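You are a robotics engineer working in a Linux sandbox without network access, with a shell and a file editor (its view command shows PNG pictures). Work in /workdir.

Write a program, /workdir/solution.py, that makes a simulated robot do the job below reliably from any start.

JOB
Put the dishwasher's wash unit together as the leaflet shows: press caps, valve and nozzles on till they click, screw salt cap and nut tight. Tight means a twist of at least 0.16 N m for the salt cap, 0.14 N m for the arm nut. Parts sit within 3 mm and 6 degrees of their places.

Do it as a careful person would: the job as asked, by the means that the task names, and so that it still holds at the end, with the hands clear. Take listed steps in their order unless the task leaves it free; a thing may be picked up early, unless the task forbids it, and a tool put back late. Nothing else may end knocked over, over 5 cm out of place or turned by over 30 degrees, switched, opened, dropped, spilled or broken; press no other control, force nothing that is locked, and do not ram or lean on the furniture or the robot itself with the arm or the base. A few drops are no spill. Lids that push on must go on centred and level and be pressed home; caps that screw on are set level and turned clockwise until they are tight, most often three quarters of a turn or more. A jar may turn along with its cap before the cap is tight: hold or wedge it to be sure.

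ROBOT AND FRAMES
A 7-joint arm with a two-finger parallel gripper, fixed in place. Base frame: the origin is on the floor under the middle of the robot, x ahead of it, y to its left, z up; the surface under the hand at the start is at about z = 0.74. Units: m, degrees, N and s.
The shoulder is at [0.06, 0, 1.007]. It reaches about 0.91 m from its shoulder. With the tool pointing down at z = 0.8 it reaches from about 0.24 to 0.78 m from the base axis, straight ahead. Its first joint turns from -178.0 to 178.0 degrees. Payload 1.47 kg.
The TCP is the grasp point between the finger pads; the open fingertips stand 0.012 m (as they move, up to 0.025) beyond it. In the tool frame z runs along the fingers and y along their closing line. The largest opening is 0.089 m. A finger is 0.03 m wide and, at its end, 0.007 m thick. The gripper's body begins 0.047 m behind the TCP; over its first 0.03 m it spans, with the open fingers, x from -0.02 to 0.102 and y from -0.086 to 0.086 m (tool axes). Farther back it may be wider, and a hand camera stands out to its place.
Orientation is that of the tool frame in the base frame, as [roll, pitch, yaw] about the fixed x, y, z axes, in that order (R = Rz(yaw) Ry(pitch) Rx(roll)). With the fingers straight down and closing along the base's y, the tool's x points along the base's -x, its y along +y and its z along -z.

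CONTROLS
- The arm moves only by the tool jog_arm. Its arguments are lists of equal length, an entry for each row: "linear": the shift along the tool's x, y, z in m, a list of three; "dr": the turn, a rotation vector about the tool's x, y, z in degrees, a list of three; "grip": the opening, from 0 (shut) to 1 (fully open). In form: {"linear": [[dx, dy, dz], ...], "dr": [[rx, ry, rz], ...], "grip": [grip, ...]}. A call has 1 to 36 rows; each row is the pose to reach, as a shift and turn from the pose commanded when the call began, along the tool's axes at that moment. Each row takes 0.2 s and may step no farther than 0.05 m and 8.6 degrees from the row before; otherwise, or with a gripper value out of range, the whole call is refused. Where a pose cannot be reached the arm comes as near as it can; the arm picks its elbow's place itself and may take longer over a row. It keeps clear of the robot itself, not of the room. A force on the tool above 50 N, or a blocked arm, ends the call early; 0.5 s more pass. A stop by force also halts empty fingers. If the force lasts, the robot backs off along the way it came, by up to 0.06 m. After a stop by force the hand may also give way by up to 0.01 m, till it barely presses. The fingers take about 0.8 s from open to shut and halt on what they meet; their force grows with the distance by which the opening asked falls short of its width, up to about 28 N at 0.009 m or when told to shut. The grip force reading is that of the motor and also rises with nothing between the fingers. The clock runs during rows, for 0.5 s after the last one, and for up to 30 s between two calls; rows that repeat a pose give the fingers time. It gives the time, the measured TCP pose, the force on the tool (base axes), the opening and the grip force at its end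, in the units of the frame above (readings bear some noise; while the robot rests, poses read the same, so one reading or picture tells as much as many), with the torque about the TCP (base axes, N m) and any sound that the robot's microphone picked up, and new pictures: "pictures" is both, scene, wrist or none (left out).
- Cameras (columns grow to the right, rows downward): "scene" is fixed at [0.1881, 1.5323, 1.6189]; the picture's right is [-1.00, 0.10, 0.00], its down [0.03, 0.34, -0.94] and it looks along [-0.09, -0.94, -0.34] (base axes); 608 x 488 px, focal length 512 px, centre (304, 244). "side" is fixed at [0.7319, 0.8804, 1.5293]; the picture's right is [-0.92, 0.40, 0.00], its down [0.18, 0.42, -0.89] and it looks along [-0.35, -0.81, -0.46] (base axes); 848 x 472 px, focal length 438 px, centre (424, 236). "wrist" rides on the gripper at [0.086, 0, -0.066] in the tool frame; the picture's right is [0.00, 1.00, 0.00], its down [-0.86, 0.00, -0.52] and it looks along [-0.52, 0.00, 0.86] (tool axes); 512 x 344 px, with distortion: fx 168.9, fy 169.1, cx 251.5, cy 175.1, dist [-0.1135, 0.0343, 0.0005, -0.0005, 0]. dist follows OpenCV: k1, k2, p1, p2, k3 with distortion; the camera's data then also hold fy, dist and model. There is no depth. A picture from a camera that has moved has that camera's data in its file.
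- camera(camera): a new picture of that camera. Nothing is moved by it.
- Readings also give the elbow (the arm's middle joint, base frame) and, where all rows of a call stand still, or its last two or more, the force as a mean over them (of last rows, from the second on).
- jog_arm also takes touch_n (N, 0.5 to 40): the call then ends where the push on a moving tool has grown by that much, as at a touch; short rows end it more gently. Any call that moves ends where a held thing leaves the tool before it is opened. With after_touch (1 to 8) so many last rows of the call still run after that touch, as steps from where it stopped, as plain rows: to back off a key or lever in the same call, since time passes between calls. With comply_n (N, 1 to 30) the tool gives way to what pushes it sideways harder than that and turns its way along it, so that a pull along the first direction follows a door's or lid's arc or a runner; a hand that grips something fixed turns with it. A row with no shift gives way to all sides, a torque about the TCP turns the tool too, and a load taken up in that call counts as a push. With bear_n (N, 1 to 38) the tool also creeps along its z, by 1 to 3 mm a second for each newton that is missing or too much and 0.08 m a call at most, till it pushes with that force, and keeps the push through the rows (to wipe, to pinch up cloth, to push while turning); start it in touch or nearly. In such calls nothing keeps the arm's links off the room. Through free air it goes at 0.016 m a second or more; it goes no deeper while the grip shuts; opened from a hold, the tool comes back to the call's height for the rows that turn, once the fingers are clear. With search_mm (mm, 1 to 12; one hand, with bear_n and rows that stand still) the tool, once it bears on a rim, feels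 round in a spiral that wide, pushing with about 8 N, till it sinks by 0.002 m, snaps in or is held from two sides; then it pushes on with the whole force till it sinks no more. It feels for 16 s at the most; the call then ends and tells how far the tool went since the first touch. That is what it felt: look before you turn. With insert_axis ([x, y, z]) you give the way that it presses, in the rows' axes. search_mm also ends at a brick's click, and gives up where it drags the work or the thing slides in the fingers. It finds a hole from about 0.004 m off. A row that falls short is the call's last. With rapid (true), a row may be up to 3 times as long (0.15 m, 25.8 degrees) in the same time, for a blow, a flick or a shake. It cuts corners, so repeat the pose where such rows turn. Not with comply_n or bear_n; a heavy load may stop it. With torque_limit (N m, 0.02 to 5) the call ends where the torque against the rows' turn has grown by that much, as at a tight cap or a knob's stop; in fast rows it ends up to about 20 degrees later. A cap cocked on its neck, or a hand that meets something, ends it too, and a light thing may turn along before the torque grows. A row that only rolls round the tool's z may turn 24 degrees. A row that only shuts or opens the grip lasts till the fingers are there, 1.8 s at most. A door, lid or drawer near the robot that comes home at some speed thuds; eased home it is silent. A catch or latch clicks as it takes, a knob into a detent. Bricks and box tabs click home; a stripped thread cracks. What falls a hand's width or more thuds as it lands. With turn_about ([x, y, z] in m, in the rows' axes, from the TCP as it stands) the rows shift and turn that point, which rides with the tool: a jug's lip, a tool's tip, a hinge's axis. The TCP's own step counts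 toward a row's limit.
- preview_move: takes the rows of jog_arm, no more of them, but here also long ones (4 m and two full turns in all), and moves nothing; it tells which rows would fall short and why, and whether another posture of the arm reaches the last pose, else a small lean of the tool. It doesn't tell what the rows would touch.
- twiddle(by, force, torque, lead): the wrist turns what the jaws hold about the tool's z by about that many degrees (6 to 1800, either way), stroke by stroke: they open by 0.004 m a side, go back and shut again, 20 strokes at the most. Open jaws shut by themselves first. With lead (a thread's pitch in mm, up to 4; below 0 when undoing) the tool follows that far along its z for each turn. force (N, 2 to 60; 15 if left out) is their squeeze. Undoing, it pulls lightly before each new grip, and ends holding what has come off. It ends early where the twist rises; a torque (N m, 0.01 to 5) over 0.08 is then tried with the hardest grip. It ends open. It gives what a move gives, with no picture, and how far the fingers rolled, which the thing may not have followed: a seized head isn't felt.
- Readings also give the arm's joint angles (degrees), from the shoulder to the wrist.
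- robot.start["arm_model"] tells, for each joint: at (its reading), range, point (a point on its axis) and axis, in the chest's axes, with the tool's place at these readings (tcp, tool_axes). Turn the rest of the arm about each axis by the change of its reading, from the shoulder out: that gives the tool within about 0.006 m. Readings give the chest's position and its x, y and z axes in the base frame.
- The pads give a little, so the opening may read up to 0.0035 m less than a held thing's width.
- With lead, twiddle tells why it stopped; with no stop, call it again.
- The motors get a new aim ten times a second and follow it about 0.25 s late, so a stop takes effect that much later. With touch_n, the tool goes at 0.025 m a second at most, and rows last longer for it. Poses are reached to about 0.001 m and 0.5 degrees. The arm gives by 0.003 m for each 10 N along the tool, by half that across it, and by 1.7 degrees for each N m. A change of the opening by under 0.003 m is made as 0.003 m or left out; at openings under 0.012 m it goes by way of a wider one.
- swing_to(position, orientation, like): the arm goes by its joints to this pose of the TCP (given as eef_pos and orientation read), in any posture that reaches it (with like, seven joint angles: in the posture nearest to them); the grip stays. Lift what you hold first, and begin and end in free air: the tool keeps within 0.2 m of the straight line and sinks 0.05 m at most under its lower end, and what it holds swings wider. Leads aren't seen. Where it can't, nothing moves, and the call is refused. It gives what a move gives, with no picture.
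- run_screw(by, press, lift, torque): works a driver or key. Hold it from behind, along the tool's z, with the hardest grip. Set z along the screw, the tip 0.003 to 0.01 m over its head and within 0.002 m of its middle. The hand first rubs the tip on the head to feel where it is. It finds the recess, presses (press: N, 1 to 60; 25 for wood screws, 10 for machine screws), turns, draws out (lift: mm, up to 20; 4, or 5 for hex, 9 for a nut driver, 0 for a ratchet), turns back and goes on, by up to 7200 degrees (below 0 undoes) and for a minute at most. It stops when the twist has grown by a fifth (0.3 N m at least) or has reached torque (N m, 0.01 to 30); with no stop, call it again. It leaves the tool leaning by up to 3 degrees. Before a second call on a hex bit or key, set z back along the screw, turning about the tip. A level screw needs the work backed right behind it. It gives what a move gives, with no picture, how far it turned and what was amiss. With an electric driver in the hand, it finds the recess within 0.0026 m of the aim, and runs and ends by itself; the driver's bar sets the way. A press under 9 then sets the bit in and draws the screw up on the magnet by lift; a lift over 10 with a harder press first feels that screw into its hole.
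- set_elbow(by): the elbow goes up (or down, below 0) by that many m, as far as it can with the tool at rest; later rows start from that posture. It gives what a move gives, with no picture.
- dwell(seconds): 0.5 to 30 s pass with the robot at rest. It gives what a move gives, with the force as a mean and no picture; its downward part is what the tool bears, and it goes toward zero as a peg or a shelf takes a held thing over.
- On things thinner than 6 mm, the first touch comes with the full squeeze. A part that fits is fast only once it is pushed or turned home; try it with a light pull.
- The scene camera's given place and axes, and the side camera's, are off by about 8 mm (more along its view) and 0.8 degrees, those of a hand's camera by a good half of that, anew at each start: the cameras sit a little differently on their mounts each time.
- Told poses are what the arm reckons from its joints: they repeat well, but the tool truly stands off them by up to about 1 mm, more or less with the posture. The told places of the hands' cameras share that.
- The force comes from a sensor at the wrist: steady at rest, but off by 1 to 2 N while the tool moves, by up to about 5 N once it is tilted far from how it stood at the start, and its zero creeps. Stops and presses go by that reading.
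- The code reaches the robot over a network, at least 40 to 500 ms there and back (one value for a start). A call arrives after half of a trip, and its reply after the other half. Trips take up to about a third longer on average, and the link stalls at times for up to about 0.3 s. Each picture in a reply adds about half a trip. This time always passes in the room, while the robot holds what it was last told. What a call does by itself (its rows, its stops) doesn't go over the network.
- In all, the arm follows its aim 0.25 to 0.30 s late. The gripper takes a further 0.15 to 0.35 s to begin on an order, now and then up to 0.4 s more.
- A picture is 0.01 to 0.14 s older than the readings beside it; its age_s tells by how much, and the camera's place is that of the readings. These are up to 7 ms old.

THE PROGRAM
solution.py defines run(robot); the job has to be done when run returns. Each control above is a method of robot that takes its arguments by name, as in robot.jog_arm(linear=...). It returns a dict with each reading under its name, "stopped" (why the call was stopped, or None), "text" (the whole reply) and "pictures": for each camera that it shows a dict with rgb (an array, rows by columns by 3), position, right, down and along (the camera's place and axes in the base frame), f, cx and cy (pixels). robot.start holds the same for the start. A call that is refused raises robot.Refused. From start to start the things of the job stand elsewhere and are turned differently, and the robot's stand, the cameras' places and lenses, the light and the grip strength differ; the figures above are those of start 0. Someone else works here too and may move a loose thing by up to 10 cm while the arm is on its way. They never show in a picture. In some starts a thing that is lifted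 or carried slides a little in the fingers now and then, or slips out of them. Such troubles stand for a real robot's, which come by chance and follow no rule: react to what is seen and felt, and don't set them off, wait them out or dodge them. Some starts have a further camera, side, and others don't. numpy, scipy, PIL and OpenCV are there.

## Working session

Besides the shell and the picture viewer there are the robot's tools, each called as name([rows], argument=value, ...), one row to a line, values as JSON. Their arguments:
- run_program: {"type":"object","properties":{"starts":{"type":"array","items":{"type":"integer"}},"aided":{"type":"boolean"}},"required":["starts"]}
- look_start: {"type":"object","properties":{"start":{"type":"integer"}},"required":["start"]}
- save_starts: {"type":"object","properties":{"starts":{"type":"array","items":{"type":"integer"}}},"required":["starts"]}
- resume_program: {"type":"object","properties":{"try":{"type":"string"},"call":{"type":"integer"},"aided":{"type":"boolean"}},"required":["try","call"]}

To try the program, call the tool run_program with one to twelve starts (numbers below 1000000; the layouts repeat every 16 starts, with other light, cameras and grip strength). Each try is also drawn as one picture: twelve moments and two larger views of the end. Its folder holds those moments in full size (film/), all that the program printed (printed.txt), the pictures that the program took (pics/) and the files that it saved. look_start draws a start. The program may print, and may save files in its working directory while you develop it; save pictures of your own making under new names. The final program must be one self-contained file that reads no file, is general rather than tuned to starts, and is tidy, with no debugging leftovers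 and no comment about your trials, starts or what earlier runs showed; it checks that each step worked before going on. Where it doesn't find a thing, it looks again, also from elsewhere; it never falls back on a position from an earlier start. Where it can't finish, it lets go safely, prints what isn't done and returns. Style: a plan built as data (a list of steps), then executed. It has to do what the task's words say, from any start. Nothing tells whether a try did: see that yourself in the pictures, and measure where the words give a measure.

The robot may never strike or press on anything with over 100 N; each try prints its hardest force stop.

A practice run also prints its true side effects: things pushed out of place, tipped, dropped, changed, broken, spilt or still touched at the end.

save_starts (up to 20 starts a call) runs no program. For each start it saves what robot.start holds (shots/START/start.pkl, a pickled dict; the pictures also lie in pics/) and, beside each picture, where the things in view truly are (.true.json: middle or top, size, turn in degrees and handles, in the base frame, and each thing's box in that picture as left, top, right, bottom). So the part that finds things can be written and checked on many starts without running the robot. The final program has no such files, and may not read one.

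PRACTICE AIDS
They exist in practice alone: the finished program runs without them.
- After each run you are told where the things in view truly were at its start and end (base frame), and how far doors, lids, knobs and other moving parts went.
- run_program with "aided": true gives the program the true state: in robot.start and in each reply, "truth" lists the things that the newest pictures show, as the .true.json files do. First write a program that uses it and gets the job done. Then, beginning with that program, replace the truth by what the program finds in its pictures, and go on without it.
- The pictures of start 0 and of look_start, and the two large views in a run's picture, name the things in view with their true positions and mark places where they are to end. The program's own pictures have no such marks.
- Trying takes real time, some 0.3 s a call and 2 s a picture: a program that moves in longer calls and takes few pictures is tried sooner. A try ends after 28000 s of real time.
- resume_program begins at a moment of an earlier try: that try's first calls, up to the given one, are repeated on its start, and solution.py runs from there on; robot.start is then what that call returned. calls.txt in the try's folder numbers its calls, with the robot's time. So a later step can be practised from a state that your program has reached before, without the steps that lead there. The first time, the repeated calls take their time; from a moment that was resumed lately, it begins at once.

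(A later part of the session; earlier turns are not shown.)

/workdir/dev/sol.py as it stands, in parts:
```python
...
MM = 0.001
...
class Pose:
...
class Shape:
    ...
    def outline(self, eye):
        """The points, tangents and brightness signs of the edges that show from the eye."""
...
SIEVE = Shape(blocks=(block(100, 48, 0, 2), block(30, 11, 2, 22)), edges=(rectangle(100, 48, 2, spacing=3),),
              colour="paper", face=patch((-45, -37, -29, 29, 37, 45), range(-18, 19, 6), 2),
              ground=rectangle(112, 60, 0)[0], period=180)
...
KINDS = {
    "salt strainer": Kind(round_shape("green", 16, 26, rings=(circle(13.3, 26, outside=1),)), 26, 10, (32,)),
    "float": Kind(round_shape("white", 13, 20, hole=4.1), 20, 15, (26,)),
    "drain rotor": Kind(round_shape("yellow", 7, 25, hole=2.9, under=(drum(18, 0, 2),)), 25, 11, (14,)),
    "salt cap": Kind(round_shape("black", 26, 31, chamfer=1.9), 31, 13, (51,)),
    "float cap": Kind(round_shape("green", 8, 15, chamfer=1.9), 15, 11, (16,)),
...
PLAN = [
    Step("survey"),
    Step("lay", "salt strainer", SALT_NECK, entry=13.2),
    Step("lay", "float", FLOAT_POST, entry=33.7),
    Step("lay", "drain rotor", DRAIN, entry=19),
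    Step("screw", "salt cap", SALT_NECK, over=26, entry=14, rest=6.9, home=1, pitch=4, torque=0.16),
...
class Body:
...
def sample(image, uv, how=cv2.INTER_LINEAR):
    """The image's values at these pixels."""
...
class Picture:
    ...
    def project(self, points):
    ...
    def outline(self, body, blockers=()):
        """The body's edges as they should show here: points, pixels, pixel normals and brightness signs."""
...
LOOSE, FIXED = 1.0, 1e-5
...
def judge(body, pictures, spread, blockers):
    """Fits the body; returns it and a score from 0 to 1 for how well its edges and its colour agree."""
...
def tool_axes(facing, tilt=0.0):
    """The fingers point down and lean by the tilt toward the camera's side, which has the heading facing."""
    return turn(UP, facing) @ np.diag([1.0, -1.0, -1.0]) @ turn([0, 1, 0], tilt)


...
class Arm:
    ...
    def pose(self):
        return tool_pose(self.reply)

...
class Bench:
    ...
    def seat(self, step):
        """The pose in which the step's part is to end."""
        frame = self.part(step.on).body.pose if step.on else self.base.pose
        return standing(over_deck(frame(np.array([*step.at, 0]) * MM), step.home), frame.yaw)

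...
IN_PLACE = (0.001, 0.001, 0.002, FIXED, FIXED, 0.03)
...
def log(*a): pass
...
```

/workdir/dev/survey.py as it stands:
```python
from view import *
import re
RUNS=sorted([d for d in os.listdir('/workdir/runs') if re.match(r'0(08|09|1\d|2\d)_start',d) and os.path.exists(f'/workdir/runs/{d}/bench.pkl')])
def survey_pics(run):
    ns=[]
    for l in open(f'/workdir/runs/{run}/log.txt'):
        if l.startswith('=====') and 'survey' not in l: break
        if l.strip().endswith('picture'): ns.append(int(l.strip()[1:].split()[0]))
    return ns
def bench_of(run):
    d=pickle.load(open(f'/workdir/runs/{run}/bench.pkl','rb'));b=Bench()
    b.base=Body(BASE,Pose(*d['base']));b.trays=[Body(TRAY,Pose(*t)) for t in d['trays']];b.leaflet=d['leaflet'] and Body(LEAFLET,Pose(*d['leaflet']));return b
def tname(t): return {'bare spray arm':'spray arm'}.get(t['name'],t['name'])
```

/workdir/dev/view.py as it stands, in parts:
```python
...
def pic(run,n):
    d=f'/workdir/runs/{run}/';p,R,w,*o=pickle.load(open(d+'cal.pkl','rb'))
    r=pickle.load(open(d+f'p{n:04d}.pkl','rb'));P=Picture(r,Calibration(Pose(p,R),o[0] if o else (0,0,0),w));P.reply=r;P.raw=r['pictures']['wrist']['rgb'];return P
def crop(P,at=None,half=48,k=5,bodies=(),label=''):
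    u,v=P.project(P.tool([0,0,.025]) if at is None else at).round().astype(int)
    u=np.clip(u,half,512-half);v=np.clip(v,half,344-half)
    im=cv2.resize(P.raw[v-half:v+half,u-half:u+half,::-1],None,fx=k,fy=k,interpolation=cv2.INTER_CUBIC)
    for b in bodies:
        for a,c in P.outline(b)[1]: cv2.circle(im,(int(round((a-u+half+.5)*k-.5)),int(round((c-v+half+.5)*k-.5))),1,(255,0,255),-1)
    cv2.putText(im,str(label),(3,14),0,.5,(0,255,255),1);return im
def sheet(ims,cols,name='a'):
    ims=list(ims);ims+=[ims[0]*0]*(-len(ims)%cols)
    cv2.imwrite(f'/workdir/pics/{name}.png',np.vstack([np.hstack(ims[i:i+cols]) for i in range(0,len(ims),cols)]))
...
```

```bash
cd /workdir/dev; sed -n 1080,1096p ../runs/009_start5/log.txt | cut -c1-150; python3 - <<'E'
from survey import *
run='009_start5';b=bench_of(run);P=pic(run,847)
st=[s for s in PLAN if s.part=='sump sieve'][0]
body=Body(SIEVE,b.seat(st))
print(len(P.outline(body)[0]),len(P.outline(body,[b.base])[0]),judge(body,[P],IN_PLACE,[b.base])[1])
sheet([crop(P,at=body.pose.p,half=90,k=3,bodies=[body]),crop(pic(run,849),at=body.pose.p,half=90,k=3,bodies=[body]),crop(pic(run,841),at=body.pose.p,half=90,k=3,bodies=[body])],3)
E
```

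```text
   base [-0.93  0.63 -0.1 ] 0.03 0.98 117
  #839 t1454 jog_arm 5  p[404.3, 381.3, 819.2] F[-0.4, 0.2, -0.3] Tz0.01 w11.9/28 j3,7 26,-82
   over [-0.01 -0.2 ] 7.8
  #840 t1457 jog_arm 18 {'touch_n': 3} p[404.4, 381.8, 817.0] F[-0.2, 0.1, 0.8] Tz0.01 w11.9/28 j3,7 26,-82 stopped in row 11: the force on the tool c
   down [0.28 0.43] 5.6 F [ 0.2 -0.1  1.1]
  #841 t1458 jog_arm 3  p[404.2, 381.8, 816.7] F[0.1, 0.5, 3.2] Tz0.03 w11.9/28 j3,7 26,-81
  #842 t1462 jog_arm 20 {'touch_n': 6} p[403.6, 381.3, 814.0] F[0.4, 2.9, -0.2] Tz-0.09 w11.9/28 j3,7 26,-82
   stirred 1 [-0.6   0.01] 2.6 F [0.8 2.7 0.1]
  #843 t1464 jog_arm 3  p[403.4, 381.7, 813.9] F[-0.3, 0.8, 0.1] Tz-0.01 w11.9/28 j3,7 26,-81
  #844 t1466 jog_arm 8 {'touch_n': 3} p[403.7, 381.9, 812.1] F[-0.2, 0.8, 0.7] Tz0.00 w11.9/28 j3,7 26,-81 stopped in row 5: the force on the tool cha
   lowered [-0.4  0.3] 0.7 F [0.2 0.6 1. ]
  #845 t1467 jog_arm 1  p[403.7, 381.9, 812.1] F[-0.3, 0.7, 0.2] Tz0.02 w19.9/0 j3,7 26,-81
  #846 t1468 jog_arm 5  p[403.6, 381.2, 857.5] F[-0.4, 0.0, 0.5] Tz0.01 w19.9/0 j3,7 28,-84
  #847 picture
   base [ 0.18 -0.28 -0.37] -0.05 1.0 119
   check [0. 0. 0.] 0.0 0.0
  #848 t1474 jog_arm 23  p[324.1, 413.4, 856.2] F[-0.3, 0.4, -0.1] Tz0.01 w19.9/0 j3,7 12,82
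71 71 0.0Traceback (most recent call last):
  File "<stdin>", line 6, in <module>
  File "/workdir/dev/view.py", line 5, in pic
    r=pickle.load(open(d+f'p{n:04d}.pkl','rb'));P=Picture(r,Calibration(Pose(p,R),o[0] if o else (0,0,0),w));P.reply=r;P.raw=r['pictures']['wrist']['rgb'];return P
                  ~~~~^^^^^^^^^^^^^^^^^^^^^^^^
FileNotFoundError: [Errno 2] No such file or directory: '/workdir/runs/009_start5/p0841.pkl'
```

View /workdir/pics/a.png

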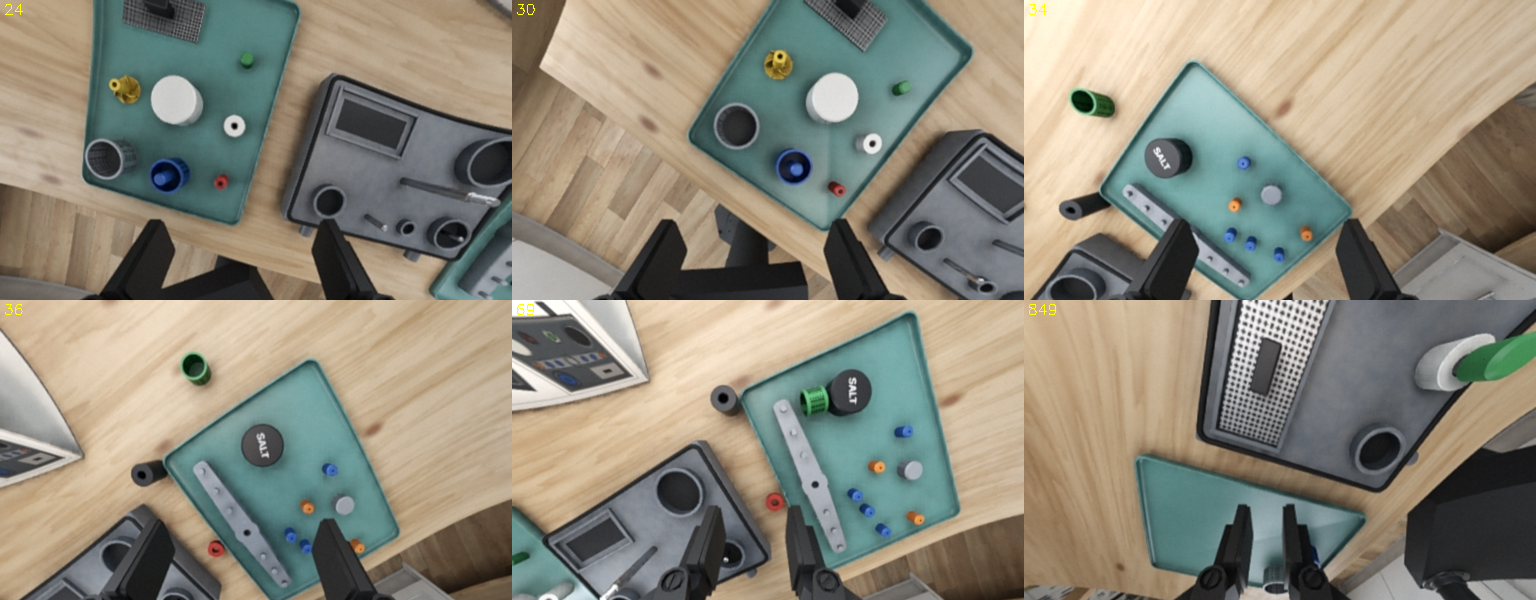

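```bash
cd /workdir; sed -n 482,565p runs/009_start0/log.txt | cut -c1-165 | grep -v picture; for s in 0 1 2 3 4 5 6 7 9 10 12 15; do echo -n "$s: "; awk '/^=====/{h=$0} /  down|stirred|lowered/{ if (h ~ /coarse/) printf "%s;", $0}' runs/009_start$s/log.txt | sed -e 's/  */ /g' -e 's/F \[[^]]*\]//g' -e 's/stirred \([0-9]\) \[[^]]*\]/st/g' | cut -c1-220; echo; done | grep .
```

```text
   seen -0.71 [ 0.   1.8 -0. ] 0.71 66
  #286 t648 jog_arm 19  p[561.9, -233.2, 882.2] F[0.0, -0.4, -0.3] Tz0.02 w13.5/28 j3,7 -22,-7
   seen -0.32 [-0.3 -0.3 -0. ] 0.69 72
   base [ 0.33 -0.11  0.84] -0.1 1.0 107
  #288 t650 jog_arm 5  p[562.1, -232.7, 872.6] F[0.0, -0.6, -0.2] Tz0.02 w13.5/28 j3,7 -22,-7
   over [0.01 0.44] 34.1
  #289 t655 jog_arm 24 {'touch_n': 3} p[561.5, -233.2, 844.4] F[0.1, -0.3, 0.7] Tz0.02 w13.5/28 j3,7 -21,-7 stopped in row 19: the force on the tool changed by as mu
   down [-0.07 -0.64] 5.9 F [0.1 0.3 0.9]
  #290 t656 jog_arm 3  p[561.6, -233.3, 844.4] F[-0.4, 0.2, 4.7] Tz0.02 w13.5/28 j3,7 -21,-8
  #291 t661 jog_arm 20 {'touch_n': 6} p[561.0, -232.9, 844.2] F[-0.9, -1.0, 4.0] Tz0.03 w13.5/28 j3,7 -20,-8
   stirred 1 [-0.63  0.02] 5.7 F [-0.9 -0.4  4.2]
  #292 t662 jog_arm 2  p[561.3, -232.9, 844.2] F[-0.8, -0.1, 3.9] Tz0.03 w13.5/28 j3,7 -20,-8
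  #293 t667 jog_arm 20 {'touch_n': 6} p[560.7, -234.0, 844.1] F[-0.3, -0.9, 3.4] Tz0.05 w13.5/28 j3,7 -20,-7
   stirred 2 [-0.93 -1.08] 5.6 F [-0.3 -0.3  3.6]
  #294 t668 jog_arm 2  p[560.6, -233.9, 844.1] F[0.7, -1.1, 4.9] Tz0.02 w13.5/28 j3,7 -20,-7
  #295 t673 jog_arm 20 {'touch_n': 6} p[561.3, -232.6, 843.9] F[-0.5, 0.3, 5.7] Tz0.01 w13.5/28 j3,7 -21,-8
   stirred 3 [-0.38  0.46] 5.4 F [-0.5  0.9  5.9]
  #296 t674 jog_arm 2  p[561.3, -232.6, 843.9] F[0.7, -0.2, 3.6] Tz0.01 w13.5/28 j3,7 -21,-8
  #297 t679 jog_arm 20 {'touch_n': 6} p[561.0, -233.2, 843.8] F[-0.2, -0.5, 4.5] Tz0.03 w13.5/28 j3,7 -20,-8
   stirred 4 [-0.86 -0.06] 5.3 F [-0.2  0.1  4.7]
  #298 t681 jog_arm 2  p[561.0, -233.1, 843.7] F[-0.5, -0.6, 4.0] Tz0.01 w13.5/28 j3,7 -20,-8
  #299 t685 jog_arm 20 {'touch_n': 6} p[560.5, -233.5, 843.7] F[-0.5, -0.7, 4.5] Tz0.05 w13.5/28 j3,7 -20,-8
   stirred 5 [-1.13 -0.35] 5.2 F [-0.5 -0.1  4.7]
  #300 t687 jog_arm 2  p[560.4, -233.1, 843.6] F[1.0, -1.2, 3.5] Tz0.03 w13.5/28 j3,7 -20,-8
  #301 t692 jog_arm 20 {'touch_n': 6} p[560.5, -232.3, 843.8] F[0.6, 0.7, 4.1] Tz0.01 w13.5/28 j3,7 -19,-8
   stirred 1 [-1.13  0.85] 5.3 F [0.6 1.3 4.3]
  #302 t693 jog_arm 2  p[560.5, -232.3, 843.8] F[0.5, 0.7, 4.2] Tz0.01 w13.5/28 j3,7 -19,-8
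  #303 t698 jog_arm 20 {'touch_n': 6} p[560.0, -232.7, 843.8] F[-0.5, 0.4, 5.0] Tz0.01 w13.5/28 j3,7 -20,-8
   stirred 2 [-1.63  0.45] 5.3 F [-0.5  1.   5.2]
  #304 t699 jog_arm 2  p[560.1, -232.7, 843.8] F[0.8, -0.7, 5.4] Tz0.03 w13.5/28 j3,7 -20,-8
  #305 t704 jog_arm 20 {'touch_n': 6} p[560.1, -232.8, 843.6] F[1.2, 0.0, 5.3] Tz0.02 w13.5/28 j3,7 -19,-8
   stirred 3 [-1.4  0.4] 5.1 F [1.2 0.6 5.5]
  #306 t705 jog_arm 2  p[560.0, -232.8, 843.7] F[1.7, -0.3, 3.9] Tz0.01 w13.5/28 j3,7 -19,-8
  #307 t710 jog_arm 20 {'touch_n': 6} p[560.6, -232.6, 843.6] F[1.7, -0.9, 4.1] Tz0.03 w13.5/27 j3,7 -20,-8
   stirred 4 [-0.94  0.51] 5.1 F [ 1.7 -0.3  4.3]
  #308 t711 jog_arm 2  p[560.5, -232.6, 843.6] F[0.7, -0.6, 4.4] Tz0.03 w13.5/28 j3,7 -20,-8
  #309 t713 jog_arm 20 {'touch_n': 6} p[559.5, -232.6, 843.9] F[1.1, -0.1, 0.8] Tz0.01 w13.5/28 j3,7 -21,-5 stopped in row 6: the force on the tool changed by as muc
   stirred 5 [-2.03  0.5 ] 5.4 F [1.1 0.5 1. ]
  #310 t715 jog_arm 4  p[560.8, -233.6, 843.5] F[-0.8, -0.4, 7.0] Tz-0.02 w13.5/28 j3,7 -20,-8
  #311 t720 jog_arm 20 {'touch_n': 6} p[561.3, -234.1, 843.3] F[0.5, -1.3, 6.0] Tz0.04 w13.5/28 j3,7 -20,-7
   stirred 6 [-0.13 -1.49] 4.8 F [ 0.5 -0.7  6.2]
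   TROUBLE the coarse filter does not go onto its seat
  #312 t721 jog_arm 4  p[561.2, -234.0, 843.4] F[0.1, -0.1, 0.6] Tz0.02 w13.5/28 j3,7 -20,-7
  #313 t725 jog_arm 16 {'touch_n': 5} p[561.8, -233.1, 873.6] F[0.0, -0.3, 0.4] Tz0.01 w13.5/28 j3,7 -20,-6
  #314 t730 jog_arm 20  p[375.9, 173.1, 823.4] F[0.2, -0.5, 0.3] Tz0.02 w13.5/28 j3,7 6,-1
  #315 t733 jog_arm 17 {'touch_n': 3} p[376.2, 173.1, 804.7] F[0.4, -0.5, 0.1] Tz0.02 w13.5/28 j3,7 6,0 stopped in row 9: the force on the tool changed by as much as
  #316 t734 jog_arm 1  p[376.2, 173.1, 804.7] F[0.2, -0.1, 0.3] Tz0.02 w22.4/0 j3,7 6,0
  #317 t736 jog_arm 5  p[376.4, 173.8, 849.9] F[0.0, -0.2, 0.2] Tz0.02 w22.4/0 j3,7 6,-1
  #318 t738 jog_arm 8  p[376.6, 172.9, 1120.2] F[0.3, -0.2, 0.0] Tz0.02 w22.4/0 j3,7 5,-2
  #319 t740 swing_t 0 {'position': [0.41, 0.19, 1.12], 'orientation': [180.0, 0.0, 28.64], 'like': [28.64, 0.0, 0.0, 100.0, 0.0, 80.0, 0.0]} p[411.5, 191.2, 1119.9] 
  #320 t744 jog_arm 18  p[365.0, -172.0, 899.1] F[0.1, -0.3, 0.4] Tz0.04 w22.4/0 j3,7 -27,20
  #322 t747 jog_arm 7  p[507.3, -221.2, 898.8] F[0.0, -0.3, 0.3] Tz0.04 w22.4/0 j3,7 -37,0
  #324 t750 jog_arm 7  p[551.3, -86.0, 898.2] F[0.5, -0.4, 0.6] Tz0.04 w22.4/0 j3,7 -28,1
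  #326 t752 jog_arm 7  p[408.0, -41.8, 898.5] F[0.1, -0.6, 0.2] Tz0.06 w22.4/0 j3,7 -21,16
   base [-0.5   0.29 -0.46] 0.01 0.99 171
  #328 t755 jog_arm 7  p[295.2, 55.4, 899.4] F[0.0, -0.4, 0.4] Tz0.04 w22.4/0 j3,7 -19,15
  #330 t758 jog_arm 7  p[427.9, 124.3, 898.7] F[-0.5, -0.3, 0.4] Tz0.04 w22.4/0 j3,7 -23,15
  #332 t760 jog_arm 7  p[361.1, 245.3, 899.1] F[0.2, -0.5, 0.5] Tz0.04 w22.4/0 j3,7 -19,11
  #334 t763 jog_arm 7  p[233.4, 168.9, 898.8] F[0.3, -0.4, 0.3] Tz0.05 w22.4/0 j3,7 -17,15
  #336 t766 jog_arm 8  p[300.3, 131.7, 833.9] F[0.1, -0.5, 0.2] Tz0.01 w22.4/0 j3,7 -30,15
   nadir [ 0.1  -0.64  1.09] 1.0 1.0
  #338 t769 jog_arm 8  p[375.9, 173.9, 822.0] F[0.1, -0.5, 0.4] Tz0.02 w22.4/0 j3,7 -35,5
   hover [ 0.1  -0.03  0.27] 0.74
  #340 t772 jog_arm 5 {'touch_n': 4} p[376.2, 174.0, 802.6] F[0.1, -0.6, 0.3] Tz0.02 w22.4/0 j3,7 -35,2
  #341 t773 jog_arm 1  p[376.1, 174.0, 802.5] F[0.2, -0.4, 0.4] Tz0.02 w13.5/28 j3,7 -35,2
   in hand [-0.11  0.18 58.5 ] roll 0 tilt 0
   seen -0.77 [ 0.   1.7 -0. ] 0.52 67
  #343 t777 jog_arm 19  p[528.2, -11.5, 883.1] F[0.2, -0.7, 0.0] Tz0.01 w0.0/23 j3,7 -49,-6 stopped in row 12: the held thing left the tool; the commanded pose is no
   TROUBLE the part slipped out of the fingers
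  #344 t778 jog_arm 1  p[528.4, -11.4, 883.5] F[0.0, -0.2, 0.2] Tz0.03 w10.0/0 j3,7 -49,-6
  #345 t780 jog_arm 5  p[527.9, -11.0, 928.4] F[0.2, -0.2, 0.1] Tz0.02 w10.0/0 j3,7 -49,-2
0:  down [-0.07 -0.64] 5.9 ; st 5.7 ; st 5.6 ; st 5.4 ; st 5.3 ; st 5.2 ; st 5.3 ; st 5.3 ; st 5.1 ; st 5.1 ; st 5.4 ; st 4.8 ;
1:  down [0.41 0.34] 29.4 ; st 27.4 ; lowered [-0.46 -0.77] 3.2 ;
2:  down [-0.12 0.3 ] 3.3 ;
3:  down [-0.23 -0.24] 3.4 ;
4:  down [0.2 0.1] 4.4 ; st 3.6 ;
5:  down [ 0.62 -0.3 ] -0.2 ;
6:  down [-0.11 -0.07] 2.9 ;
7:  down [0.03 0.01] 3.5 ;
9:  down [0.56 0.28] 3.2 ;
10:  down [0.4 0.34] 2.8 ;
12:  down [-0.11 -0.66] 3.3 ;
15:  down [-0.14 0.02] 2.9 ;
```

```bash
cd /workdir; for f in runs/007_*/log.txt runs/008_*/log.txt runs/009_*/log.txt runs/010_*/log.txt; do awk -v f=${f:5:11} '/^=====/{h=$0} /in hand/{n++} /left the tool|has slid/{ print f, NR, "pick#" n, substr(h,7,30), "|", substr($0,1,100)}' $f; done 2>/dev/null; grep -c "in hand" runs/008_*/log.txt runs/009_*/log.txt | tr '\n' ' ' | sed -e 's/runs\///g' -e 's/\/log.txt//g'
```

```text
008_start9/ 527 pick#13 sump sieve (72, -52) |   #329 t657 jog_arm 12  p[155.0, 792.9, 859.3] F[0.4, -0.2, -0.3] Tz0.05 w0.0/20 j3,7 4,49 stopped i
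008_start9/ 528 pick#13 sump sieve (72, -52) |    TROUBLE the arm did not get there (stopped in row 6: the held thing left the tool; the commanded 
009_start0/ 562 pick#13 lay the coarse filter (-88, -5 |   #343 t777 jog_arm 19  p[528.2, -11.5, 883.1] F[0.2, -0.7, 0.0] Tz0.01 w0.0/23 j3,7 -49,-6 stopped 
009_start0/ 1433 pick#21 press the blue nozzle (77, 0) |   #904 t1901 jog_arm 5  p[501.0, 24.5, 826.2] F[0.4, -1.2, 0.8] Tz-0.02 w16.5/0 j3,7 13,134 stops so
010_start12 74 pick#1 lay the feed tower (0, 0) |   #46 t121 jog_arm 18  p[443.6, 308.0, 922.3] F[0.0, -0.7, -0.3] Tz-0.02 w0.0/23 j3,7 47,6 stopped i
008_start10:18 008_start11:25 008_start12:23 008_start14:20 008_start15:19 008_start16:20 008_start2:19 008_start3:33 008_start4:0 008_start5:0 008_start8:23 008_start9:16 009_start0:21 009_start1:27 009_start10:22 009_start12:21 009_start15:23 009_start2:25 009_start3:25 009_start4:26 009_start5:35 009_start6:22 009_start7:28 009_start9:25 
```

```bash
cd /workdir; sed -n 66,260p runs/010_start12/log.txt | grep -v picture | cut -c1-190 | awk 'NR<45 || /TROUBLE|short|record|struck/' | head -90
```

```text
  #41 t113 jog_arm 8  p[743.8, 75.2, 817.8] F[0.1, -0.4, -0.1] Tz0.00 w38.9/0 j3,7 25,10
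   hover [-1.56 -0.   -1.77] 0.95
  #43 t115 jog_arm 6 {'touch_n': 4} p[743.1, 74.0, 794.3] F[-0.3, -0.5, 0.0] Tz0.00 w38.9/0 j3,7 24,10
  #44 t116 jog_arm 1  p[743.2, 74.0, 794.5] F[-0.1, -0.6, 0.0] Tz0.00 w29.3/28 j3,7 24,10
   in hand [ 0.49 -0.3  50.5 ] roll 0 tilt 0
   seen 0.07 [-0.2  0.8  0. ] 0.93 58
  #46 t121 jog_arm 18  p[443.6, 308.0, 922.3] F[0.0, -0.7, -0.3] Tz-0.02 w0.0/23 j3,7 47,6 stopped in row 18: the held thing left the tool; the commanded pose is now the measured one
   TROUBLE the part slipped out of the fingers
  #47 t122 jog_arm 1  p[443.7, 308.0, 922.3] F[-0.3, -0.7, -0.5] Tz-0.02 w7.9/0 j3,7 47,6
  #48 t123 jog_arm 5  p[443.7, 307.9, 967.9] F[-0.2, -0.4, -0.3] Tz-0.01 w7.9/0 j3,7 47,4
  #49 t125 jog_arm 5  p[443.5, 307.6, 1120.0] F[0.0, -0.6, -0.4] Tz-0.01 w7.9/0 j3,7 46,3
  #50 t127 swing_t 0 {'position': [0.37, 0.25, 1.12], 'orientation': [180.0, 0.0, 38.73], 'like': [38.73, 0.0, 0.0, 100.0, 0.0, 80.0, 0.0]} p[371.8, 250.2, 1120.2] F[0.2, -0.6, -0.1] Tz-0.02
  #51 t130 jog_arm 11  p[386.8, 174.2, 897.8] F[0.0, -0.6, 0.3] Tz0.01 w7.9/0 j3,7 -4,2
  #53 t132 jog_arm 7  p[506.1, 266.7, 898.1] F[0.0, -0.2, -0.1] Tz0.00 w7.9/0 j3,7 -3,-0
  #55 t134 jog_arm 7  p[416.6, 377.6, 898.3] F[-0.2, -0.4, 0.0] Tz-0.01 w7.9/0 j3,7 6,1
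  #57 t136 jog_arm 7  p[301.2, 282.7, 898.0] F[-0.2, -0.3, 0.3] Tz-0.01 w7.9/0 j3,7 3,-2
   base [-0.33  0.08  0.27] 0.06 0.94 358
  #59 t138 jog_arm 7  p[387.5, 174.1, 898.7] F[-0.3, -0.5, 0.2] Tz0.00 w7.9/0 j3,7 -2,2
  #61 t140 jog_arm 7  p[505.3, 266.4, 898.7] F[-0.1, -0.2, 0.2] Tz-0.01 w7.9/0 j3,7 -1,0
  #63 t142 jog_arm 7  p[415.1, 377.1, 898.8] F[-0.5, -0.6, 0.1] Tz-0.01 w7.9/0 j3,7 7,0
  #65 t144 jog_arm 7  p[300.6, 281.9, 898.0] F[-0.1, -0.6, 0.0] Tz-0.01 w7.9/0 j3,7 5,-3
  #67 t148 jog_arm 7  p[387.4, 173.4, 898.2] F[0.0, -0.4, 0.3] Tz0.01 w7.9/0 j3,7 -2,-0
  #69 t150 jog_arm 7  p[505.7, 266.2, 898.6] F[-0.2, -0.3, -0.3] Tz0.00 w7.9/0 j3,7 0,0
  #71 t152 jog_arm 7  p[415.9, 377.7, 897.3] F[0.1, -0.2, 0.3] Tz-0.01 w7.9/0 j3,7 9,2
  #73 t154 jog_arm 7  p[300.6, 281.6, 898.9] F[-0.1, -0.2, -0.5] Tz-0.01 w7.9/0 j3,7 8,-6
  #75 t158 jog_arm 7  p[214.9, 377.5, 899.6] F[0.0, -0.6, -0.1] Tz-0.01 w7.9/0 j3,7 16,-8
  #77 t160 jog_arm 7  p[249.6, 523.2, 898.4] F[-0.3, -0.5, 0.1] Tz-0.02 w7.9/0 j3,7 20,6
  #79 t162 jog_arm 7  p[107.9, 553.5, 898.4] F[-0.3, -0.4, 0.1] Tz-0.03 w7.9/0 j3,7 27,7
  #81 t164 jog_arm 7  p[79.0, 407.7, 897.9] F[-0.3, -0.2, -0.1] Tz-0.03 w7.9/0 j3,7 23,-13
  #83 t171 jog_arm 20  p[514.9, -25.2, 898.7] F[0.0, -0.3, 0.1] Tz0.00 w7.9/0 j3,7 -10,3
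  #85 t173 jog_arm 7  p[664.3, -10.7, 898.6] F[0.2, -0.4, -0.2] Tz0.00 w7.9/0 j3,7 -8,-3
  #87 t175 jog_arm 7  p[648.9, 134.8, 899.0] F[0.1, -0.7, -0.2] Tz0.02 w7.9/0 j3,7 -3,-1
  #89 t177 jog_arm 7  p[500.6, 117.0, 898.1] F[0.1, -0.2, 0.2] Tz-0.01 w7.9/0 j3,7 -2,1
  #91 t181 jog_arm 7  p[387.3, 173.5, 899.0] F[0.1, -0.5, 0.1] Tz0.00 w7.9/0 j3,7 0,-0
  #93 t183 jog_arm 7  p[505.2, 266.4, 898.7] F[-0.2, -0.5, 0.0] Tz0.01 w7.9/0 j3,7 2,0
  #95 t185 jog_arm 7  p[415.2, 377.6, 898.8] F[0.0, -0.2, 0.0] Tz-0.01 w7.9/0 j3,7 10,1
  #97 t187 jog_arm 7  p[301.1, 281.6, 899.0] F[-0.1, -0.5, 0.2] Tz-0.01 w7.9/0 j3,7 10,-7
  #99 t191 jog_arm 8  p[463.1, 203.7, 898.2] F[-0.1, -0.6, 0.1] Tz0.00 w7.9/0 j3,7 4,-1
  #101 t193 jog_arm 7  p[485.6, 342.7, 898.7] F[-0.2, -0.5, -0.1] Tz0.00 w7.9/0 j3,7 10,2
  #103 t195 jog_arm 7  p[336.5, 349.6, 898.9] F[-0.1, -0.5, -0.6] Tz0.00 w7.9/0 j3,7 16,-5
  #105 t197 jog_arm 7  p[311.4, 208.9, 898.4] F[-0.3, -0.7, -0.2] Tz0.00 w7.9/0 j3,7 8,-6
  #107 t201 jog_arm 10  p[255.8, 447.8, 898.4] F[-0.1, -0.3, 0.1] Tz-0.02 w7.9/0 j3,7 22,-1
  #109 t204 jog_arm 7  p[185.9, 570.7, 898.6] F[0.0, -0.3, 0.0] Tz0.00 w7.9/0 j3,7 25,10
  #111 t206 jog_arm 7  p[63.5, 482.3, 898.4] F[-0.2, -0.5, -0.4] Tz-0.02 w7.9/0 j3,7 36,-4
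   TROUBLE the feed tower was not found
   record feed tower [ 82.72 343.82 740.  ] 0.5
   TROUBLE the arm did not get there (it fell short)
   TROUBLE the arm did not get there (it fell short)
```

```bash
cd /workdir; grep -h -B1 "fell short)" runs/009_*/log.txt runs/010_*/log.txt | grep -v "^--" | grep "#" | cut -c1-330 | head -20; grep -h "50 N\|above 50\|N on the tool\|force of" runs/009_*/log.txt | cut -c1-260 | head
```

```text
  #902 t1899 jog_arm 13  p[505.1, 31.5, 811.0] F[-6.9, 1.2, 41.2] Tz-0.09 w21.3/3 j3,7 13,136 stops so far: 1, the hardest at 51 N
  #983 t2063 jog_arm 9  p[501.7, 37.9, 799.0] F[2.6, 6.6, 21.6] Tz0.20 w36.5/12 j3,7 -61,100 stops so far: 1, the hardest at 51 N
  #1158 t2357 jog_arm 7  p[253.5, 519.4, 898.9] F[1.1, -0.2, 1.5] Tz0.07 w9.9/0 j3,7 -93,44 out of reach, approached as far as the arm can: row 3 (row 3: joint 1 at its end (1 is at the shoulder); short by 0.003 m and 0.0 degrees)
  #1284 t2631 jog_arm 8  p[191.2, 323.1, 829.3] F[0.7, 0.2, 1.6] Tz0.01 w24.8/0 j3,7 -105,-30 out of reach, approached as far as the arm can: row 1 (row 1: the arm would meet the robot's body; short by 0.008 m and 0.0 degrees)
  #1286 t2633 jog_arm 5  p[191.2, 323.1, 829.3] F[0.8, -0.1, 1.4] Tz0.01 w24.8/0 j3,7 -105,-30 out of reach, approached as far as the arm can: row 1 (row 1: the arm would meet the robot's body; short by 0.011 m and 0.0 degrees)
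  #46 t132 jog_arm 10  p[696.2, 143.2, 812.8] F[-3.8, -2.1, 16.5] Tz-0.04 w32.5/28 j3,7 55,30
  #209 t336 jog_arm 8  p[105.6, 231.2, 900.3] F[-0.1, -0.7, 0.1] Tz-0.01 w7.9/0 j3,7 -51,44 out of reach, approached as far as the arm can: row 5 (row 5: joint 2, 4 at its end (1 is at the shoulder); short by 0.009 m and 2.0 degrees)
  #222 t355 jog_arm 8  p[149.1, 229.3, 899.6] F[-0.1, -0.7, 0.0] Tz0.00 w7.9/0 j3,7 -54,44 out of reach, approached as far as the arm can: row 6 (row 6: joint 2, 4 at its end (1 is at the shoulder); short by 0.012 m and 2.0 degrees)
  #235 t374 jog_arm 8  p[148.3, 229.9, 899.5] F[-0.1, -0.6, -0.2] Tz-0.01 w7.9/0 j3,7 -54,45 out of reach, approached as far as the arm can: row 6 (row 6: joint 2, 4 at its end (1 is at the shoulder); short by 0.012 m and 2.0 degrees)
```

```bash
cd /workdir
cd dev; cat > t26.py <<'E'
from survey import *
num=lambda s:[float(x) for x in re.findall(r'-?\d+\.?\d*',s)]
def pairs(run):
    head='';n=0;first=None;lines=open(f'/workdir/runs/{run}/log.txt').read().split('\n');w=0
    for i,l in enumerate(lines):
        t=l.strip()
        if l.startswith('====='): head=t
        if t.endswith('picture'): n=int(t[1:].split()[0])
        if t.startswith('in hand'): inh=num(t);first=None;done=False
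        if t.startswith('seen'):
            if first is None: first=(n,num(t)[0])
            elif not done:
                done=True;name=[k for k in KINDS if k in head]
                if name: yield name[0],inh,first[0],n,num(t)[0]-first[1]
def slid(load,A,B):
    mask=np.zeros(A.free.shape,np.uint8)
    for pts in [load.skin]:
        cv2.fillConvexPoly(mask,cv2.convexHull(A.project(A.tool(pts)).astype(np.int32)),1)
    mask=cv2.dilate(mask,np.ones((5,1)))&cv2.erode(A.free,np.ones((7,3)))
    v,u=np.nonzero(mask)
    a,b=(np.sqrt(abs(cv2.Sobel(np.log(P.image+20),cv2.CV_32F,0,1)).sum(2)) for P in (A,B))
    ks=np.arange(-6,6.01,.25)
    sc=[np.corrcoef(a[v,u],sample(b,np.c_[u,v+k].astype(np.float32)))[0,1] for k in ks]
    return ks[np.argmax(sc)],max(sc),sc[24]
def one(run):
    out=[]
    for name,inh,a,b,old in pairs(run):
        A,B=pic(run,a),pic(run,b);side=90 if name=='sump sieve' and A.opening>.02 else 0
        load=Body(KINDS[name].shape,Pose(np.array([inh[0],0,inh[2]])*MM,tool_axes(side,inh[4]).T))
        out.append((name,run,a,old,*slid(load,A,B)))
    return out
if __name__=='__main__':
    from multiprocessing import Pool
    R=sum(Pool(2).map(one,[r for r in RUNS if r[:3]=='009']),[])
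    for k in KINDS:
        r=[x for x in R if x[0]==k];d=np.array([x[4] for x in r])
        print(k,len(r),'median|d|',np.median(abs(d)),'min corr',round(min(x[5] for x in r),2),[(x[1][9:],x[2],round(x[3],1),float(x[4]),round(float(x[5]),2),round(float(x[6]),2)) for x in r if abs(x[4])>.5])
E
time python3 t26.py
```

```text
salt strainer 12 median|d| 0.25 min corr 0.33 [('7', 56, -1.0, 3.75, 0.72, 0.15)]
float 24 median|d| 0.25 min corr 0.26 [('6', 123, -0.6, 1.25, 0.32, 0.28)]
drain rotor 12 median|d| 0.5 min corr 0.4 [('12', 87, -0.1, -0.75, 0.52, 0.46), ('3', 105, 0.5, -1.25, 0.43, 0.36), ('4', 104, 0.1, -1.5, 0.46, 0.39)]
salt cap 16 median|d| 0.0 min corr 0.62 [('9', 98, 0.6, -1.25, 0.81, 0.63)]
numpy/_core/fromnumeric.py:3860: RuntimeWarning: Mean of empty slice.
  return _methods._mean(a, axis=axis, dtype=dtype,
numpy/_core/_methods.py:144: RuntimeWarning: invalid value encountered in scalar divide
  ret = ret.dtype.type(ret / rcount)
Traceback (most recent call last):
  File "/workdir/dev/t26.py", line 37, in <module>
    print(k,len(r),'median|d|',np.median(abs(d)),'min corr',round(min(x[5] for x in r),2),[(x[1][9:],x[2],round(x[3],1),float(x[4]),round(float(x[5]),2),round(float(x[6]),2)) for x in r if abs(x[4])>.5])
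                                                                  ~~~^^^^^^^^^^^^^^^^^
ValueError: min() iterable argument is empty

real	0m2.572s
user	0m4.173s
sys	0m0.425s
```

```bash
cd /workdir/dev; sed -i 's/name=\[k for k in KINDS if k in head\]/name=sorted([k for k in KINDS if k in head],key=len,reverse=True)/' t26.py; python3 t26.py
```

```text
salt strainer 12 median|d| 0.25 min corr 0.33 [('7', 56, -1.0, 3.75, 0.72, 0.15)]
float 12 median|d| 0.25 min corr 0.48 []
drain rotor 12 median|d| 0.5 min corr 0.4 [('12', 87, -0.1, -0.75, 0.52, 0.46), ('3', 105, 0.5, -1.25, 0.43, 0.36), ('4', 104, 0.1, -1.5, 0.46, 0.39)]
salt cap 16 median|d| 0.0 min corr 0.62 [('9', 98, 0.6, -1.25, 0.81, 0.63)]
float cap 12 median|d| 0.5 min corr 0.43 []
drain cover 12 median|d| 0.5 min corr 0.42 []
fine filter 11 median|d| 0.0 min corr 0.59 []
check valve 12 median|d| 0.5 min corr 0.43 []
sump sieve 14 median|d| 0.0 min corr 0.36 [('1', 273, 1.0, -6.0, 0.36, -0.08)]
coarse filter 12 median|d| 0.25 min corr 0.65 []
feed tower 12 median|d| 0.25 min corr 0.68 []
bearing ring 12 median|d| 0.25 min corr 0.35 [('1', 367, -1.0, 1.5, 0.51, 0.42)]
spray arm 12 median|d| 0.25 min corr 0.54 []
arm nut 12 median|d| 0.25 min corr 0.3 []
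blue nozzle 51 median|d| 0.0 min corr 0.33 [('12', 509, 0.4, -1.0, 0.6, 0.48)]
orange nozzle 46 median|d| 0.0 min corr 0.21 [('1', 901, -0.2, -1.0, 0.66, 0.43), ('1', 1017, 1.1, -1.5, 0.69, 0.32)]
```

```bash
cd /workdir/dev; sed -n 474,482p ../runs/009_start0/log.txt | cut -c1-140; grep -A12 "#56 picture" ../runs/009_start7/log.txt | cut -c1-140;  python3 - <<'E'
from view import *
sheet([crop(pic('009_start'+s,n),at=pic('009_start'+s,n).tool([0,0,.035]),half=45,k=4,label=f'{s}:{n}') for s,n in (('0',285),('0',287),('7',56),('7',58),('1',273),('1',275),('4',104),('4',106))],4)
E
```

```text
  #280 picture
   nadir [0.44 0.5  1.01] 1.0 1.0
  #281 t639 jog_arm 8  p[341.9, 134.1, 821.9] F[0.4, -0.3, 0.3] Tz0.01 w22.7/0 j3,7 -1,0
  #282 picture
   hover [-0.01 -0.03  0.29] 0.78
  #283 t641 jog_arm 5 {'touch_n': 4} p[341.5, 134.3, 802.3] F[0.2, -0.7, -0.2] Tz0.02 w22.7/0 j3,7 -1,-0
  #284 t643 jog_arm 1  p[341.4, 134.5, 802.5] F[0.1, -0.4, 0.3] Tz0.02 w13.5/28 j3,7 -1,-0
   in hand [ 0.11  0.46 58.5 ] roll 0 tilt 0
  #285 picture
  #56 picture
   seen -0.6 [ 0.   1.3 -0. ] 0.69 70
  #57 t151 jog_arm 12  p[490.8, 303.6, 846.0] F[0.3, -0.1, 0.3] Tz0.01 w31.6/28 j3,7 11,3
  #58 picture
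   seen -1.56 [-0.   3.8  0. ] 0.71 69
   base [-0.29  0.33  0.36] -0.03 1.0 161
  #59 t153 jog_arm 5  p[491.6, 304.4, 836.6] F[0.2, -0.2, 0.3] Tz0.01 w31.6/28 j3,7 11,4
   over [0.34 0.16] 16.1
  #60 t158 jog_arm 20 {'touch_n': 3} p[491.3, 304.4, 818.3] F[0.5, 0.0, 0.5] Tz0.01 w31.6/28 j3,7 10,4 stopped in row 20: the force on the t
   down [0.04 0.16] -2.2 F [0.3 0.2 0.2]
  #61 t159 jog_arm 1  p[491.3, 304.3, 818.3] F[0.5, 0.0, 0.3] Tz0.01 w40.9/0 j3,7 10,4
  #62 t161 jog_arm 5  p[491.3, 303.7, 863.2] F[0.3, -0.2, 0.0] Tz0.01 w41.2/0 j3,7 11,3
  #63 picture
```

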